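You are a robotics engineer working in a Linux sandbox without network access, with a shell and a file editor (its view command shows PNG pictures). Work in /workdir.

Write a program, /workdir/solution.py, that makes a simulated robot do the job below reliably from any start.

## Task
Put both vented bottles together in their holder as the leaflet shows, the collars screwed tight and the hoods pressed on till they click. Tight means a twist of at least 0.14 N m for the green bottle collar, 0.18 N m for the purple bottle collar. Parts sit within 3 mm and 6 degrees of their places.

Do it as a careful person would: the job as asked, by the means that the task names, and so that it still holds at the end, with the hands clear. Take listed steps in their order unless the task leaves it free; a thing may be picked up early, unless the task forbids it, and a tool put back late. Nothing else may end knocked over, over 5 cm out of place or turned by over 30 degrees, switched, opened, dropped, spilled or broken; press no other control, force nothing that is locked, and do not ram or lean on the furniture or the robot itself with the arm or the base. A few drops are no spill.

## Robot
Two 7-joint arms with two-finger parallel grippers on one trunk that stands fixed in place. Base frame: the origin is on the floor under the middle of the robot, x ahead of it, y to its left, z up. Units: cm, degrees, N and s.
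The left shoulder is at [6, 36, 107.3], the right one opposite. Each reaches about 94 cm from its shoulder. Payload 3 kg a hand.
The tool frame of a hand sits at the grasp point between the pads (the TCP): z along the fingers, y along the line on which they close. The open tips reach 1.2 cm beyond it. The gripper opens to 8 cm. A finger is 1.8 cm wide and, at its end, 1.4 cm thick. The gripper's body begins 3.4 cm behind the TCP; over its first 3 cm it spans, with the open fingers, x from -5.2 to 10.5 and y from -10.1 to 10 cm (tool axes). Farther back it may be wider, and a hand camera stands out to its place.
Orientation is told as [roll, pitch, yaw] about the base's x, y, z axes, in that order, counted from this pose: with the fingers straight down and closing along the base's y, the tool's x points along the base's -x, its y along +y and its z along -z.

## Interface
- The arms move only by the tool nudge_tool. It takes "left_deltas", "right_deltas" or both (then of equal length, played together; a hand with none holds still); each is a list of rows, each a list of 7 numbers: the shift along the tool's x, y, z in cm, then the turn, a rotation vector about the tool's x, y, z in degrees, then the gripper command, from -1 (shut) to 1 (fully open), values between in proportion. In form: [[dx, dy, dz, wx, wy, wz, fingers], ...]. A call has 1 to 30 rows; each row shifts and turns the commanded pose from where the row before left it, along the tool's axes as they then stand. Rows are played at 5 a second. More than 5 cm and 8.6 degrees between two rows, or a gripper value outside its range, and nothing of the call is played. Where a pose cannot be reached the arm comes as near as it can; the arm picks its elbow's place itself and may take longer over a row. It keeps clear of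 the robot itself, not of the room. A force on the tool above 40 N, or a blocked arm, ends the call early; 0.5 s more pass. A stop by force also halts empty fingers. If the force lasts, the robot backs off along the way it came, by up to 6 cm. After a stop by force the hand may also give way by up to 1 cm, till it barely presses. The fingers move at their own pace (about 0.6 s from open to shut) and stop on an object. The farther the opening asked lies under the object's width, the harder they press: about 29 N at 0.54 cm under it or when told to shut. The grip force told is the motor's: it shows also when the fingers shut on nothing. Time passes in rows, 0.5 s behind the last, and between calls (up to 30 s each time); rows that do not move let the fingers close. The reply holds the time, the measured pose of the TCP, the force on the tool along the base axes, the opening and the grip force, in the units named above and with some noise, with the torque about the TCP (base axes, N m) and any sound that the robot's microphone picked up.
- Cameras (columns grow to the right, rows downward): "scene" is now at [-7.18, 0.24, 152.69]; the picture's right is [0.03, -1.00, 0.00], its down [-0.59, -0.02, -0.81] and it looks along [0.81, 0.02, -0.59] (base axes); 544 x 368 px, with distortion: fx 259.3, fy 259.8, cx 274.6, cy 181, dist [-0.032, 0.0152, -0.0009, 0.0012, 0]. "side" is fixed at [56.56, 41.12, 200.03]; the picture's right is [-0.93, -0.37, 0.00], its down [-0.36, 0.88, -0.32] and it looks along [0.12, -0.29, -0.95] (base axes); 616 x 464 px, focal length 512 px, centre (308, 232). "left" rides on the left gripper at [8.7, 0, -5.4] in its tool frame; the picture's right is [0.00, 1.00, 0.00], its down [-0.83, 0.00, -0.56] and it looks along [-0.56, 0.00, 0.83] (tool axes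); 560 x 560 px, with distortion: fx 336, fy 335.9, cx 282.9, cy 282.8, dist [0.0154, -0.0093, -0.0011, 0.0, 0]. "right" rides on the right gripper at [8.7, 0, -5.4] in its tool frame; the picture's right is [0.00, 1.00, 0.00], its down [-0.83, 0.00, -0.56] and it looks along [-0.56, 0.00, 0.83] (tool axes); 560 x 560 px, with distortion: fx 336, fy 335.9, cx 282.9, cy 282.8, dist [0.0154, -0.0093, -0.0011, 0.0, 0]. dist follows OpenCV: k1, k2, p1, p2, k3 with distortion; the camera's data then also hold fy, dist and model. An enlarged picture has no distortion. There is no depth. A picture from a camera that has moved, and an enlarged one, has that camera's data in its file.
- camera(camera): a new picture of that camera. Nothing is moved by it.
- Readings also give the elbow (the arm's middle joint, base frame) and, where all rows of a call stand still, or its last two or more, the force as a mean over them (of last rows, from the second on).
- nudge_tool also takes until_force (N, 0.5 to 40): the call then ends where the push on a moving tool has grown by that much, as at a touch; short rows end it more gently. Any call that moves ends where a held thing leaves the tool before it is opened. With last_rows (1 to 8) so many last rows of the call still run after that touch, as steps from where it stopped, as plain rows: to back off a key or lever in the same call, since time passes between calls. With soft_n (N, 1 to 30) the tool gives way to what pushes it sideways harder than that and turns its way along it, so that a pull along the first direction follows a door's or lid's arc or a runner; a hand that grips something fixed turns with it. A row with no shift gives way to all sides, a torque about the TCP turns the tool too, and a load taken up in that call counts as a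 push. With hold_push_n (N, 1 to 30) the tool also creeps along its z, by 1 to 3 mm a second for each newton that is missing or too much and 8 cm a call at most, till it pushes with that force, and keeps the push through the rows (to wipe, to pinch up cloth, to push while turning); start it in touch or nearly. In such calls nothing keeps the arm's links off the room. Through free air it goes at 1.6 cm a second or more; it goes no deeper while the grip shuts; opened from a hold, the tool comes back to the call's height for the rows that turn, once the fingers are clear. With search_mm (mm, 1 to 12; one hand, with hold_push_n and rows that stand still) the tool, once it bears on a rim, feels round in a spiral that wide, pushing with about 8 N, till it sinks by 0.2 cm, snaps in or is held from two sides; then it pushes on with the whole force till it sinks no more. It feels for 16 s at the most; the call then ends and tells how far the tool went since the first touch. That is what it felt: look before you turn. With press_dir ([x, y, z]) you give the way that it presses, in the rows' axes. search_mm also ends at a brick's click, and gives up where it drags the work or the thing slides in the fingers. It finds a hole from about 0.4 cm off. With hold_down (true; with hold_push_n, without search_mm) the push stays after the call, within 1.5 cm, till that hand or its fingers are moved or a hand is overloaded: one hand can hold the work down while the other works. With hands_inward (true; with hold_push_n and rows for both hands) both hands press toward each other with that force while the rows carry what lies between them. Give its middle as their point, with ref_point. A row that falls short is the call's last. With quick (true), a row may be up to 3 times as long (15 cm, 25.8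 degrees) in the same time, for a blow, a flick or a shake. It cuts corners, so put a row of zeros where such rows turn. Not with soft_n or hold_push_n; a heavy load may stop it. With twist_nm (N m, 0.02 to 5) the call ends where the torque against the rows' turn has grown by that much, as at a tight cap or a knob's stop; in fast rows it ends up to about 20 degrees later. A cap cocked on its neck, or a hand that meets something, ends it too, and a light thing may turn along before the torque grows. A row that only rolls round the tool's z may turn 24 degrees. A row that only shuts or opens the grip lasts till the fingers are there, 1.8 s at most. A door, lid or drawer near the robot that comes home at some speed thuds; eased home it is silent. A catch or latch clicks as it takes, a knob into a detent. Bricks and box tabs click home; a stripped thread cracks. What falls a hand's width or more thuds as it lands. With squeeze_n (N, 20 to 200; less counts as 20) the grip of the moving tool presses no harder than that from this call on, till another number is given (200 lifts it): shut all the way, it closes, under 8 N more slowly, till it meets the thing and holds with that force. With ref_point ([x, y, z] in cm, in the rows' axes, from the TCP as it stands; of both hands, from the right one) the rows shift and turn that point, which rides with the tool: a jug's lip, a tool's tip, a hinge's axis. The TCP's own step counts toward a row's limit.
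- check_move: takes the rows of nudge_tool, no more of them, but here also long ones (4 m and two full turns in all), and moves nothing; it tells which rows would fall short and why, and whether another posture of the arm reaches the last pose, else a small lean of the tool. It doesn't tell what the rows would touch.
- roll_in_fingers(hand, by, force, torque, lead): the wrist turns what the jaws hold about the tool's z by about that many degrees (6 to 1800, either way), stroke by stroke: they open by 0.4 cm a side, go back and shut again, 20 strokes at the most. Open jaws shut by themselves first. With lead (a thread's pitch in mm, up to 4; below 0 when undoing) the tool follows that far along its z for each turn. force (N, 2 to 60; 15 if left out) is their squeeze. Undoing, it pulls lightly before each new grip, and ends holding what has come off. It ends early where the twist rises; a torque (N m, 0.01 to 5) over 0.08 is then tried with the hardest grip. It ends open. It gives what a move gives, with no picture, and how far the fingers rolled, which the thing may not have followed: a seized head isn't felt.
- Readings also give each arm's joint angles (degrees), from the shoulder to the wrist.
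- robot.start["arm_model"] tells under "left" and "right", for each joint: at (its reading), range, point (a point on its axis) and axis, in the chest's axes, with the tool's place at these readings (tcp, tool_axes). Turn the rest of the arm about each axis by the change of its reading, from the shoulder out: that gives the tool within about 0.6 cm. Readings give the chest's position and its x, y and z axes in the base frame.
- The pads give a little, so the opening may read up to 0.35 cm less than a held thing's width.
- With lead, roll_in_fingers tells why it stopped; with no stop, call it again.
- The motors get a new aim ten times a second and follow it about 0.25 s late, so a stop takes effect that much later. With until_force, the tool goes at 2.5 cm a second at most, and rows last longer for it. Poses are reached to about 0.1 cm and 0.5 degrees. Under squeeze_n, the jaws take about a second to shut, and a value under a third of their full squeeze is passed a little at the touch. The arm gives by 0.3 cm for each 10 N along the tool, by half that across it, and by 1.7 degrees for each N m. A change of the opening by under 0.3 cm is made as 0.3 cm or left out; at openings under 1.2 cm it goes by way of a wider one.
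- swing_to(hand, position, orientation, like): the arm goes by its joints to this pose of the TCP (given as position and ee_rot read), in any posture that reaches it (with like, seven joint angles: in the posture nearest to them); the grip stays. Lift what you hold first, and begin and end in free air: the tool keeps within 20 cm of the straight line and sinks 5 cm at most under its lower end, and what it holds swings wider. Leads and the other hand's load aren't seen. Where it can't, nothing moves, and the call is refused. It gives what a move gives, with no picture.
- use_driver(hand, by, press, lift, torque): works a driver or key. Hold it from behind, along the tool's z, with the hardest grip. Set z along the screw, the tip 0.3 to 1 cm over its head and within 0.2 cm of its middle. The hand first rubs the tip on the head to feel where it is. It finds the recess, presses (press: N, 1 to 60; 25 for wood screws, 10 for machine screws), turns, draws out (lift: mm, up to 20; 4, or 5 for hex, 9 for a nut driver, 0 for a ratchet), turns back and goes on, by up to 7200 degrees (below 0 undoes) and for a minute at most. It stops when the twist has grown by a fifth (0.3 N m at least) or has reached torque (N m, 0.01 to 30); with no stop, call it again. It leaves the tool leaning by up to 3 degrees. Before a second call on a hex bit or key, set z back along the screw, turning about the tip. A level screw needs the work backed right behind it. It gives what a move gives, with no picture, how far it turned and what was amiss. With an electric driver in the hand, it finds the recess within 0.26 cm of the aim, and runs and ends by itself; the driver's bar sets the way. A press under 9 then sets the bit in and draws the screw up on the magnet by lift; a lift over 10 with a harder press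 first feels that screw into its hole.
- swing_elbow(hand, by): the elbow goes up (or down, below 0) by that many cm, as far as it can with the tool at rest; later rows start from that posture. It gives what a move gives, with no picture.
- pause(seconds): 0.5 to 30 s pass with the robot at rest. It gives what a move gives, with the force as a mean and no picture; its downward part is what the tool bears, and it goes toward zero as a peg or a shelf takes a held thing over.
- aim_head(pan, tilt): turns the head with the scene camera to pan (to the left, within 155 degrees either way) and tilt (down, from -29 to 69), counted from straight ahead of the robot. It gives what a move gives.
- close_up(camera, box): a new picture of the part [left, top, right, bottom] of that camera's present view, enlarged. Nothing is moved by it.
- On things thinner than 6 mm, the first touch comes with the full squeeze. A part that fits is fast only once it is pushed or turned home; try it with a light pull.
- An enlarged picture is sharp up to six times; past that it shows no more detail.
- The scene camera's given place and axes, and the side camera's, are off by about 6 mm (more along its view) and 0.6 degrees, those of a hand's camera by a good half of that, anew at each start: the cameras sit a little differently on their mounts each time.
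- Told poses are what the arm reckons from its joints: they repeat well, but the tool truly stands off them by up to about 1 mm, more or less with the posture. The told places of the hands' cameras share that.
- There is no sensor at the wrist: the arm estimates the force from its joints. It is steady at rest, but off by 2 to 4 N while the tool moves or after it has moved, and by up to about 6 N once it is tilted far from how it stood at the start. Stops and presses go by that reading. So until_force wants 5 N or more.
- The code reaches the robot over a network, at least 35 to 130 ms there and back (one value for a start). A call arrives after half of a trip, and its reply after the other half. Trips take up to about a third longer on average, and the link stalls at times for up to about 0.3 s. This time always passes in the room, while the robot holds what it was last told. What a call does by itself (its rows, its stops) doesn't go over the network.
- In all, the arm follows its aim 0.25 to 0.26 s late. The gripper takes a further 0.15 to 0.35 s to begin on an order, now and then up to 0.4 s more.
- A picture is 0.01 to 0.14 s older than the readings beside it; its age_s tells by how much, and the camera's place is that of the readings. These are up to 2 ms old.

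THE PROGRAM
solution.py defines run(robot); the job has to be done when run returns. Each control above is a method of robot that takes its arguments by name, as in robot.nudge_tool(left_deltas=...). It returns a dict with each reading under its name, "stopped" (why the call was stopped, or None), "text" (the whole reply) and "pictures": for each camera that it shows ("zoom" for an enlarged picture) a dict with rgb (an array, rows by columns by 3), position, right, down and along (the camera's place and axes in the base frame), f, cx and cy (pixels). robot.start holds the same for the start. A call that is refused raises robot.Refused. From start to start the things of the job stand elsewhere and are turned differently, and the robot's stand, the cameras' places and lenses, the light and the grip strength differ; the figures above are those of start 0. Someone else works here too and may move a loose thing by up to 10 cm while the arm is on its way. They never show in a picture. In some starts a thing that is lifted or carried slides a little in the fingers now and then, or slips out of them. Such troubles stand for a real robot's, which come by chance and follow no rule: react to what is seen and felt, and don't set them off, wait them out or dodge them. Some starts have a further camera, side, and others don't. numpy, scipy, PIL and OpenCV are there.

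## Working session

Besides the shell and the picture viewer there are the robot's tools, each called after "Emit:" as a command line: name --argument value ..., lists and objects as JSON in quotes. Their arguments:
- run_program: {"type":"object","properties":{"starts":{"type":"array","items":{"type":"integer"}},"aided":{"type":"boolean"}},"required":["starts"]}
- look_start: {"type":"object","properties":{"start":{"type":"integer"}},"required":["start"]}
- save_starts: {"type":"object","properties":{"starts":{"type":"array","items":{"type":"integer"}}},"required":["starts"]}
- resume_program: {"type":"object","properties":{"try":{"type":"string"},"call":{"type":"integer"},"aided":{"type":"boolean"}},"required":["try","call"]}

Start 0 reads:
time_s: 0.0
left_position: [56.97, 19.92, 127.89]
left_ee_rot: [0.0, 0.0, -0.1]
left_wrist_force: [0.0, 0.0, 0.0]
left_ft_torque: [0.0, 0.0, 0.0]
left_grip_width: 8.0
left_gripper_force: 0.0
left_joint angles: [10.7, -3.2, 6.5, 91.7, 0.4, 91.5, 17.1]
left_elbow: [12.1, 33.9, 139.3]
right_position: [50.31, -21.33, 122.07]
right_ee_rot: [0.0, 0.0, 0.0]
right_wrist_force: [0.0, 0.0, 0.0]
right_ft_torque: [0.0, 0.0, 0.0]
right_grip_width: 8.0
right_gripper_force: 0.1
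right_joint angles: [6.5, -17.2, 10.1, 114.8, 3.0, 82.1, 15.7]
right_elbow: [4.31, -34.7, 139.92]
chest position: [-0.02, -0.0, 107.28]
chest axes: [[1.0, 0.0, 0.0], [0.0, 1.0, 0.0], [0.0, 0.0, 1.0]]
head pan, tilt: [1.5, 36.0]
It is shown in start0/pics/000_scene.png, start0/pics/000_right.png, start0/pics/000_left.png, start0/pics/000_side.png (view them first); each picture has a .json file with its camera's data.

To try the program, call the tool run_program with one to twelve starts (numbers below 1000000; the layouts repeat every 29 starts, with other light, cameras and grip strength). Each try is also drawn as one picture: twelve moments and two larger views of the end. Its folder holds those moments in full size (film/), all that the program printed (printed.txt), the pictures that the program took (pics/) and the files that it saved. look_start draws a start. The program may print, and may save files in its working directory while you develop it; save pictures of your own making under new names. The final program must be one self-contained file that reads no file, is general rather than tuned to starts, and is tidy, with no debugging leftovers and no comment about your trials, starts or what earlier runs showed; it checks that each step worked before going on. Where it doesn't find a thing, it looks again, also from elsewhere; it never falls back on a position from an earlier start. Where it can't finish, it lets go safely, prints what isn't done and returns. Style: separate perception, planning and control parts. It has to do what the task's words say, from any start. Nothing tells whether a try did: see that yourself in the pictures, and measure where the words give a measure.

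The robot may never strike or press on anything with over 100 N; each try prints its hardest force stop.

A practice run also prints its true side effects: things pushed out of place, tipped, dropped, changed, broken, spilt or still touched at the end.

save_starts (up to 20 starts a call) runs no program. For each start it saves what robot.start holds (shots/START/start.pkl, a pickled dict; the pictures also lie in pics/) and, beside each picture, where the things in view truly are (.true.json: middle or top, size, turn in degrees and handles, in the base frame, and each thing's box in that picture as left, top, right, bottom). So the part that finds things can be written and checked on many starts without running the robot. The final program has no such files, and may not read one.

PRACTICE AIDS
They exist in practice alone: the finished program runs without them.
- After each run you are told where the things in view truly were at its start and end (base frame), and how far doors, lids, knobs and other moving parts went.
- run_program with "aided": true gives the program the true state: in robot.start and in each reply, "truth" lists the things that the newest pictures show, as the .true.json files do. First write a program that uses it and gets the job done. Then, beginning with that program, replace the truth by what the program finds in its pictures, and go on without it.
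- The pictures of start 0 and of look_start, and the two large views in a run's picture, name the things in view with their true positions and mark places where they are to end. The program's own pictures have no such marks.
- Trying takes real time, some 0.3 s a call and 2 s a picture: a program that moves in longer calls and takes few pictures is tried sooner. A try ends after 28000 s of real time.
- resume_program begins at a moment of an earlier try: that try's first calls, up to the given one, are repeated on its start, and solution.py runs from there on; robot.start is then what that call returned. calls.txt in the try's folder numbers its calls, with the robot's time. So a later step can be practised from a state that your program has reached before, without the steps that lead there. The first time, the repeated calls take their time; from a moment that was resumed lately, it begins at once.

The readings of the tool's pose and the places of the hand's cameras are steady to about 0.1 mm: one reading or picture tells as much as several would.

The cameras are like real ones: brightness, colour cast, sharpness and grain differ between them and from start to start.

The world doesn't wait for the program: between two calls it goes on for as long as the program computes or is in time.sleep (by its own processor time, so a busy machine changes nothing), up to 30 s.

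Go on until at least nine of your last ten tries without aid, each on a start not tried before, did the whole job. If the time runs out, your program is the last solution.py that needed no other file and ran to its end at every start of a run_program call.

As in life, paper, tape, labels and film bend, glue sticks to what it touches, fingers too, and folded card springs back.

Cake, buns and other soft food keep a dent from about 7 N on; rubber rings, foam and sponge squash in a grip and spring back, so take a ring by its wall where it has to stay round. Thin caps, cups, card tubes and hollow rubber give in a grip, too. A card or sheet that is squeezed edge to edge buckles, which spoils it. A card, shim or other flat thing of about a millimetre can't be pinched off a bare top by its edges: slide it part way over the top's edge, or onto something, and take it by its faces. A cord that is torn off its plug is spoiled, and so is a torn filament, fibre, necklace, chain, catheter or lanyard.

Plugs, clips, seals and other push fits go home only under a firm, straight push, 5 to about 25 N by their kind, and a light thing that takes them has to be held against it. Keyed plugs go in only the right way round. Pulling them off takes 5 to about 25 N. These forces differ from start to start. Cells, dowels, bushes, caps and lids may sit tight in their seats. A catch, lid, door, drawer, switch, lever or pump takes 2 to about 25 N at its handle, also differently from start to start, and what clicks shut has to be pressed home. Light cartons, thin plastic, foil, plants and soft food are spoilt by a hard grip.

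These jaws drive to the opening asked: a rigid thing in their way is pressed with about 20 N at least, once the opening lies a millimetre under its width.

```bash
cd /workdir; ls -laR . | head -50; cat start0/pics/*.json; nproc; free -g; python3 -c "import numpy, scipy, cv2, sys; print(sys.version, numpy.__version__, scipy.__version__, cv2.__version__)"
```

```text
.:
total 16
drwxr-xr-x  4 agent agent 4096 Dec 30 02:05 .
drwxr-xr-x 22 root  root  4096 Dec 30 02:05 ..
drwxr-xr-x  2 agent agent 4096 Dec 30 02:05 pics
drwxr-xr-x  3 agent agent 4096 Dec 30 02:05 start0

./pics:
total 8
drwxr-xr-x 2 agent agent 4096 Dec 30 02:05 .
drwxr-xr-x 4 agent agent 4096 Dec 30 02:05 ..

./start0:
total 12
drwxr-xr-x 3 agent agent 4096 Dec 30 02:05 .
drwxr-xr-x 4 agent agent 4096 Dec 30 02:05 ..
drwxr-xr-x 2 agent agent 4096 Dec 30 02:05 pics

./start0/pics:
total 1664
drwxr-xr-x 2 agent agent   4096 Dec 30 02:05 .
drwxr-xr-x 3 agent agent   4096 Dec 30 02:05 ..
-rw-r--r-- 1 agent agent    270 Jan  1  1970 000_left.json
-rw-r--r-- 1 agent agent 450659 Jan  1  1970 000_left.png
-rw-r--r-- 1 agent agent    270 Jan  1  1970 000_right.json
-rw-r--r-- 1 agent agent 418455 Jan  1  1970 000_right.png
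-rw-r--r-- 1 agent agent    273 Jan  1  1970 000_scene.json
-rw-r--r-- 1 agent agent 291778 Jan  1  1970 000_scene.png
-rw-r--r-- 1 agent agent    194 Jan  1  1970 000_side.json
-rw-r--r-- 1 agent agent 506242 Jan  1  1970 000_side.png
{"position": [48.32, 19.93, 133.27], "right": [0.0035, 1.0, 0.0005], "down": [0.8266, -0.0032, 0.5628], "along": [0.5628, -0.0015, -0.8267], "f": 336.0, "cx": 282.9, "cy": 282.8, "fy": 335.9, "dist": [0.0154, -0.0093, -0.0011, 0.0, 0], "model": "radial", "age_s": 0.041}{"position": [41.68, -21.34, 127.45], "right": [0.0009, 1.0, 0.0008], "down": [0.8271, -0.0012, 0.5621], "along": [0.5621, 0.0002, -0.8271], "f": 336.0, "cx": 282.9, "cy": 282.8, "fy": 335.9, "dist": [0.0154, -0.0093, -0.0011, 0.0, 0], "model": "radial", "age_s": 0.026}{"position": [-7.18, 0.24, 152.69], "right": [0.0258, -0.9997, 0.0], "down": [-0.5883, -0.0152, -0.8085], "along": [0.8082, 0.0208, -0.5885], "f": 259.3, "cx": 274.6, "cy": 181.0, "fy": 259.8, "dist": [-0.032, 0.0152, -0.0009, 0.0012, 0], "model": "radial", "age_s": 0.029}{"position": [56.56, 41.12, 200.03], "right": [-0.9272, -0.3746, 0.0], "down": [-0.3552, 0.879, -0.3182], "along": [0.1192, -0.295, -0.948], "f": 512.4, "cx": 308.0, "cy": 232.0, "age_s": 0.106}2
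               total        used        free      shared  buff/cache   available
Mem:               3           0           3           0           0           3
Swap:              0           0           0
3.13.15 (main, Aug  5 2026, 12:25:43) [GCC 15.3.0] 2.3.5 1.16.1 4.12.0
```

View /workdir/start0/pics/000_scene.png

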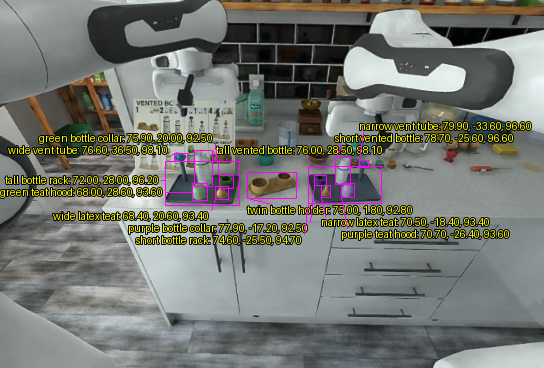

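View /workdir/start0/pics/000_right.png

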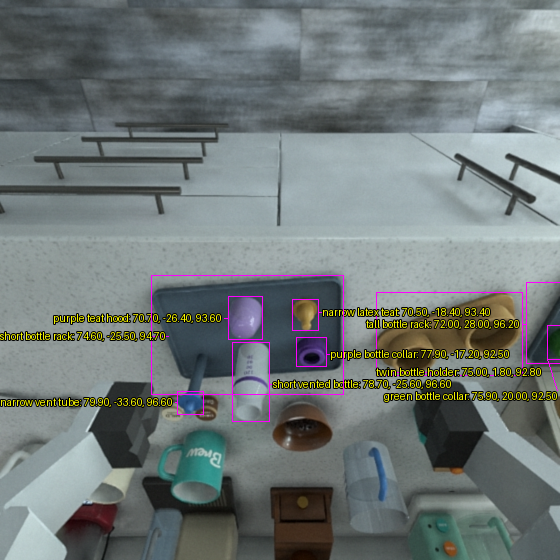

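View /workdir/start0/pics/000_left.png

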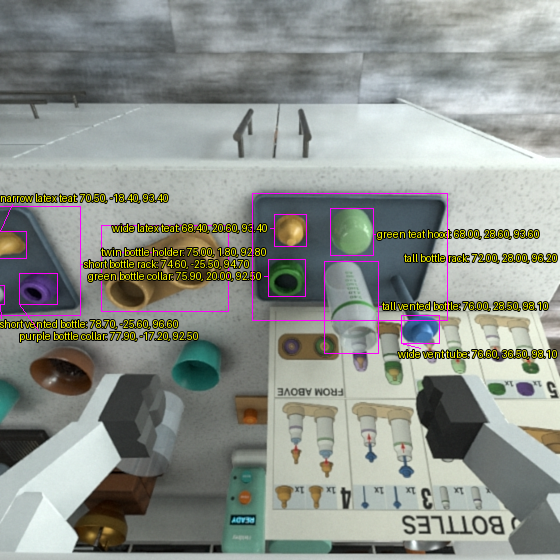

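View /workdir/start0/pics/000_side.png

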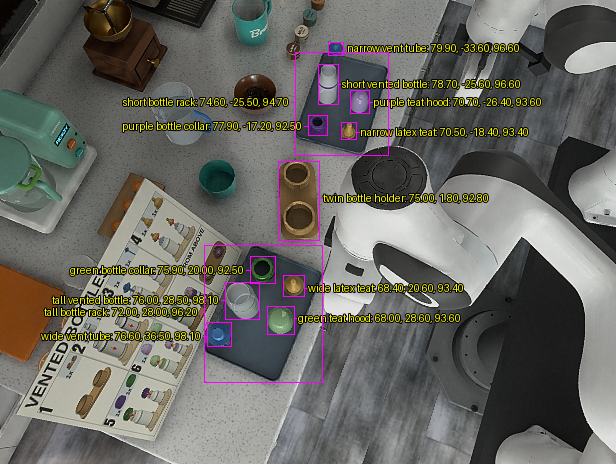

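Emit:
save_starts --starts '[0,1,2,3,4,5,6,7,8,9,10,11,12,13,14]'

```text
shots/0: start.pkl, pics/000_scene.true.json, pics/000_right.true.json, pics/000_left.true.json, pics/000_side.true.json
shots/1: start.pkl, pics/000_scene.true.json, pics/000_right.true.json, pics/000_left.true.json, pics/000_side.true.json
shots/2: start.pkl, pics/000_scene.true.json, pics/000_right.true.json, pics/000_left.true.json, pics/000_side.true.json
shots/3: start.pkl, pics/000_scene.true.json, pics/000_right.true.json, pics/000_left.true.json, pics/000_side.true.json
shots/4: start.pkl, pics/000_scene.true.json, pics/000_right.true.json, pics/000_left.true.json, pics/000_side.true.json
shots/5: start.pkl, pics/000_scene.true.json, pics/000_right.true.json, pics/000_left.true.json, pics/000_side.true.json
shots/6: start.pkl, pics/000_scene.true.json, pics/000_right.true.json, pics/000_left.true.json, pics/000_side.true.json
shots/7: start.pkl, pics/000_scene.true.json, pics/000_right.true.json, pics/000_left.true.json, pics/000_side.true.json
shots/8: start.pkl, pics/000_scene.true.json, pics/000_right.true.json, pics/000_left.true.json, pics/000_side.true.json
shots/9: start.pkl, pics/000_scene.true.json, pics/000_right.true.json, pics/000_left.true.json, pics/000_side.true.json
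shots/10: start.pkl, pics/000_scene.true.json, pics/000_right.true.json, pics/000_left.true.json, pics/000_side.true.json
shots/11: start.pkl, pics/000_scene.true.json, pics/000_right.true.json, pics/000_left.true.json, pics/000_side.true.json
shots/12: start.pkl, pics/000_scene.true.json, pics/000_right.true.json, pics/000_left.true.json, pics/000_side.true.json
shots/13: start.pkl, pics/000_scene.true.json, pics/000_right.true.json, pics/000_left.true.json, pics/000_side.true.json
shots/14: start.pkl, pics/000_scene.true.json, pics/000_right.true.json, pics/000_left.true.json, pics/000_side.true.json
```

```bash
cd /workdir; cat > solution.py <<'EOF'
import numpy as np
def run(robot):
    s = robot.start
    for k,v in s.items():
        if k!='pictures': print(k, v)
    print([m for m in dir(robot) if not m.startswith('_')])
    r = robot.close_up(camera="scene", box=[125,90,245,180])
    print(r['text'])
    print({k:(v if k!='rgb' else v.shape) for k,v in r['pictures']['zoom'].items()})
    r = robot.close_up(camera="side", box=[20,170,260,450])
    r = robot.close_up(camera="left", box=[260,290,560,560])
    r = robot.close_up(camera="left", box=[240,180,460,360])
    r = robot.close_up(camera="right", box=[140,260,350,430])
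    r = robot.close_up(camera="scene", box=[160,140,250,210])
    r = robot.close_up(camera="scene", box=[300,140,390,210])
    r = robot.close_up(camera="scene", box=[230,150,320,215])
EOF
```

```text
(no output)
```

Emit:
run_program --starts '[0]' --aided true

```text
start 0: the program ran to its end; ended at 1 s after 8 calls; force stops 0; side effects: none; picture: runs/002_start0/film.png
truly, at the start (base frame, cm): twin bottle holder middle [75.0, 1.8, 92.8], turned -65.0 degrees; tall vented bottle middle [76.0, 28.5, 98.1], turned -91.0 degrees; wide vent tube middle [76.6, 36.5, 98.1], turned 179.0 degrees; wide latex teat middle [68.4, 20.6, 93.4], turned 179.0 degrees; short vented bottle middle [78.7, -25.6, 96.6], turned -85.0 degrees; narrow vent tube middle [79.9, -33.6, 96.6], turned -175.0 degrees; narrow latex teat middle [70.5, -18.4, 93.4], turned -175.0 degrees; green bottle collar middle [75.9, 20.0, 92.5], turned 179.0 degrees; green teat hood middle [68.0, 28.6, 93.6], turned 179.0 degrees; purple bottle collar middle [77.9, -17.2, 92.5], turned -175.0 degrees; purple teat hood middle [70.7, -26.4, 93.6], turned -175.0 degrees; short bottle rack middle [74.6, -25.5, 94.7], turned -85.0 degrees; tall bottle rack middle [72.0, 28.0, 96.2], turned -91.0 degrees
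truly, at the end (base frame, cm): twin bottle holder middle [75.0, 1.8, 92.8], turned -65.0 degrees; tall vented bottle middle [76.0, 28.5, 98.1], turned -91.0 degrees; wide vent tube middle [76.6, 36.5, 98.1], turned 179.0 degrees; wide latex teat middle [68.4, 20.6, 93.4], turned 179.0 degrees; short vented bottle middle [78.7, -25.6, 96.6], turned -85.0 degrees; narrow vent tube middle [79.9, -33.6, 96.6], turned -175.0 degrees; narrow latex teat middle [70.5, -18.4, 93.4], turned -175.0 degrees; green bottle collar middle [75.9, 20.0, 92.5], turned 179.0 degrees; green teat hood middle [68.0, 28.6, 93.6], turned 179.0 degrees; purple bottle collar middle [77.9, -17.2, 92.5], turned -175.0 degrees; purple teat hood middle [70.7, -26.4, 93.6], turned -175.0 degrees; short bottle rack middle [74.6, -25.5, 94.7], turned -85.0 degrees; tall bottle rack middle [72.0, 28.0, 96.2], turned -91.0 degrees
 [91.4, 93.6]}, {'name': 'green teat hood', 'centre': [68.0, 28.6, 93.6], 'size': [5.4, 5.4, 4.5], 'yaw': 179.0, 'tilt': 0, 'foot_top_z': [91.4, 95.9]}, {'name': 'purple bottle collar', 'centre': [77.9, -17.2, 92.5], 'size': [4.4, 4.4, 2.2], 'yaw': -175.0, 'tilt': 0, 'foot_top_z': [91.4, 93.6]}, {'name': 'purple teat hood', 'centre': [70.7, -26.4, 93.6], 'size': [4.4, 4.4, 4.5], 'yaw': -175.0, 'tilt': 0, 'foot_top_z': [91.4, 95.9]}, {'name': 'short bottle rack', 'centre': [74.6, -25.5, 94.7], 'size': [25.0, 17.0, 7.5], 'yaw': -85.0, 'tilt': 0, 'foot_top_z': [91.0, 98.5]}, {'name': 'tall bottle rack', 'centre': [72.0, 28.0, 96.2], 'size': [25.0, 17.0, 10.5], 'yaw': -91.0, 'tilt': 0, 'foot_top_z': [91.0, 101.5]}]
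arm_model {'left': {'at': [10.74, -3.22, 6.49, 91.69, 0.38, 91.46, 17.1], 'range': [[-164.0, 164.0], [-99.0, 99.0], [-164.0, 164.0], [6.0, 174.0], [-164.0, 164.0], [-33.0, 179.0], [-209.0, 119.0]], 'point': [[6.0, 36.0, 0.0], [6.0, 36.0, 0.0], [4.26, 36.33, 31.55], [12.12, 33.89, 32.01], [48.56, 22.53, 41.27], [48.56, 22.53, 41.27], [56.98, 19.92, 30.58]], 'axis': [[0.0, 0.0, -1.0], [0.1864, 0.9825, 0.0], [0.0552, -0.0105, -0.9984], [0.2961, 0.9551, 0.0064], [-0.9548, 0.2962, -0.0265], [0.2963, 0.9551, -0.0003], [-0.0008, 0.0006, 1.0]], 'slides': [False, False, False, False, False, False, False], 'tcp': [56.98, 19.91, 20.58], 'tool_axes': [[-1.0, 0.0024, -0.0008], [0.0024, 1.0, -0.0006], [0.0008, -0.0006, -1.0]]}, 'right': {'at': [6.48, -17.19, 10.11, 114.84, 2.99, 82.13, 15.71], 'range': [[-164.0, 164.0], [-99.0, 99.0], [-164.0, 164.0], [6.0, 174.0], [-164.0, 164.0], [-33.0, 179.0], [-209.0, 119.0]], 'point': [[6.0, -36.0, 0.0], [6.0, -36.0, 0.0], [-3.28, -37.05, 30.19], [4.27, -34.74, 32.59], [41.85, -23.71, 35.48], [41.85, -23.71, 35.48], [50.32, -21.32, 24.77]], 'axis': [[0.0, 0.0, 1.0], [-0.1128, 0.9936, 0.0], [-0.2937, -0.0333, 0.9553], [-0.2776, 0.9593, -0.0519], [0.9534, 0.2685, -0.1373], [-0.2711, 0.9626, -0.0002], [-0.0002, -0.0003, -1.0]], 'slides': [False, False, False, False, False, False, False], 'tcp': [50.32, -21.33, 14.77], 'tool_axes': [[-1.0, -0.0003, 0.0002], [-0.0003, 1.0, -0.0003], [-0.0002, -0.0003, -1.0]]}}
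['Refused', 'start']
4.08 times; it has an f, cx and cy of its own
{'position': array([ -7.18,   0.24, 152.69]), 'right': array([ 0.0258, -0.9997,  0.    ]), 'down': array([-0.5883, -0.0152, -0.8085]), 'along': array([ 0.8082,  0.0208, -0.5885]), 'f': 1058.2, 'cx': 641.7, 'cy': 374.8, 'age_s': 0.032, 'rgb': (371, 544, 3)}
```

```bash
cd /workdir; ls -R runs | head -60; cat runs/002_start0/printed.txt | head -30; cat runs/002_start0/calls.txt; cat shots/0/pics/000_scene.true.json
```

```text
runs:
002_start0

runs/002_start0:
calls.txt
film
film.png
pics
printed.txt
solution.py

runs/002_start0/film:
00_0s.png
01_0s.png
02_0s.png
03_0s.png
04_0s.png
05_0s.png
06_1s.png
07_1s.png
08_1s.png
09_1s.png
10_1s.png
11_1s.png

runs/002_start0/pics:
000_left.json
000_left.png
000_right.json
000_right.png
000_scene.json
000_scene.png
000_side.json
000_side.png
001_zoom.json
001_zoom.png
002_zoom.json
002_zoom.png
003_zoom.json
003_zoom.png
004_zoom.json
004_zoom.png
005_zoom.json
005_zoom.png
006_zoom.json
006_zoom.png
007_zoom.json
007_zoom.png
008_zoom.json
008_zoom.png
stopped None
text time_s: 0.0
left_position: [56.97, 19.92, 127.89]
left_ee_rot: [0.0, 0.0, -0.1]
left_wrist_force: [0.0, 0.0, 0.0]
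left_ft_torque: [0.0, 0.0, 0.0]
left_grip_width: 8.0
left_gripper_force: 0.0
left_joint angles: [10.7, -3.2, 6.5, 91.7, 0.4, 91.5, 17.1]
left_elbow: [12.1, 33.9, 139.3]
right_position: [50.31, -21.33, 122.07]
right_ee_rot: [0.0, 0.0, 0.0]
right_wrist_force: [0.0, 0.0, 0.0]
right_ft_torque: [0.0, 0.0, 0.0]
right_grip_width: 8.0
right_gripper_force: 0.1
right_joint angles: [6.5, -17.2, 10.1, 114.8, 3.0, 82.1, 15.7]
right_elbow: [4.31, -34.7, 139.92]
chest position: [-0.02, -0.0, 107.28]
chest axes: [[1.0, 0.0, 0.0], [0.0, 1.0, 0.0], [0.0, 0.0, 1.0]]
head pan, tilt: [1.5, 36.0]
time_s 0.0
left_position [56.97, 19.92, 127.89]
left_ee_rot [0.0, 0.0, -0.1]
left_wrist_force [0.0, 0.0, 0.0]
left_ft_torque [0.0, 0.0, 0.0]
left_grip_width 8.0
left_gripper_force 0.0
left_joint angles [10.7, -3.2, 6.5, 91.7, 0.4, 91.5, 17.1]
left_elbow [12.1, 33.9, 139.3]
1 0.1 s close_up
2 0.1 s close_up
3 0.2 s close_up
4 0.3 s close_up
5 0.3 s close_up
6 0.4 s close_up
7 0.4 s close_up
8 0.5 s close_up
{"time_s": 0.0, "things": [{"name": "twin bottle holder", "centre": [75.0, 1.8, 92.8], "size": [19.0, 8.4, 3.6], "yaw": -65.0, "tilt": 0, "foot_top_z": [91.0, 94.6], "box": [247, 172, 296, 198]}, {"name": "tall vented bottle", "centre": [76.0, 28.5, 98.1], "size": [5.6, 5.6, 13.5], "yaw": -91.0, "tilt": 0, "foot_top_z": [91.4, 104.9], "box": [194, 150, 212, 186]}, {"name": "wide vent tube", "centre": [76.6, 36.5, 98.1], "size": [4.4, 4.4, 11.6], "yaw": 179.0, "tilt": 0, "foot_top_z": [92.3, 103.9], "box": [174, 153, 187, 161]}, {"name": "wide latex teat", "centre": [68.4, 20.6, 93.4], "size": [4.4, 4.4, 4.0], "yaw": 179.0, "tilt": 0, "foot_top_z": [91.4, 95.4], "box": [215, 186, 228, 199]}, {"name": "short vented bottle", "centre": [78.7, -25.6, 96.6], "size": [4.6, 4.6, 10.5], "yaw": -85.0, "tilt":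 0, "foot_top_z": [91.4, 101.9], "box": [335, 157, 350, 184]}, {"name": "narrow vent tube", "centre": [79.9, -33.6, 96.6], "size": [3.4, 3.4, 8.6], "yaw": -175.0, "tilt": 0, "foot_top_z": [92.3, 100.9], "box": [359, 160, 368, 167]}, {"name": "narrow latex teat", "centre": [70.5, -18.4, 93.4], "size": [3.4, 3.4, 4.0], "yaw": -175.0, "tilt": 0, "foot_top_z": [91.4, 95.4], "box": [321, 185, 330, 197]}, {"name": "green bottle collar", "centre": [75.9, 20.0, 92.5], "size": [5.4, 5.4, 2.2], "yaw": 179.0, "tilt": 0, "foot_top_z": [91.4, 93.6], "box": [219, 175, 233, 188]}, {"name": "green teat hood", "centre": [68.0, 28.6, 93.6], "size": [5.4, 5.4, 4.5], "yaw": 179.0, "tilt": 0, "foot_top_z": [91.4, 95.9], "box": [192, 183, 207, 200]}, {"name": "purple bottle collar", "centre": [77.9, -17.2, 92.5], "size": [4.4, 4.4, 2.2], "yaw": -175.0, "tilt": 0, "foot_top_z": [91.4, 93.6], "box": [314, 175, 326, 185]}, {"name": "purple teat hood", "centre": [70.7, -26.4, 93.6], "size": [4.4, 4.4, 4.5], "yaw": -175.0, "tilt": 0, "foot_top_z": [91.4, 95.9], "box": [341, 183, 354, 197]}, {"name": "short bottle rack", "centre": [74.6, -25.5, 94.7], "size": [25.0, 17.0, 7.5], "yaw": -85.0, "tilt": 0, "foot_top_z": [91.0, 98.5], "box": [308, 166, 381, 203]}, {"name": "tall bottle rack", "centre": [72.0, 28.0, 96.2], "size": [25.0, 17.0, 10.5], "yaw": -91.0, "tilt": 0, "foot_top_z": [91.0, 101.5], "box": [165, 161, 239, 205]}]}
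```

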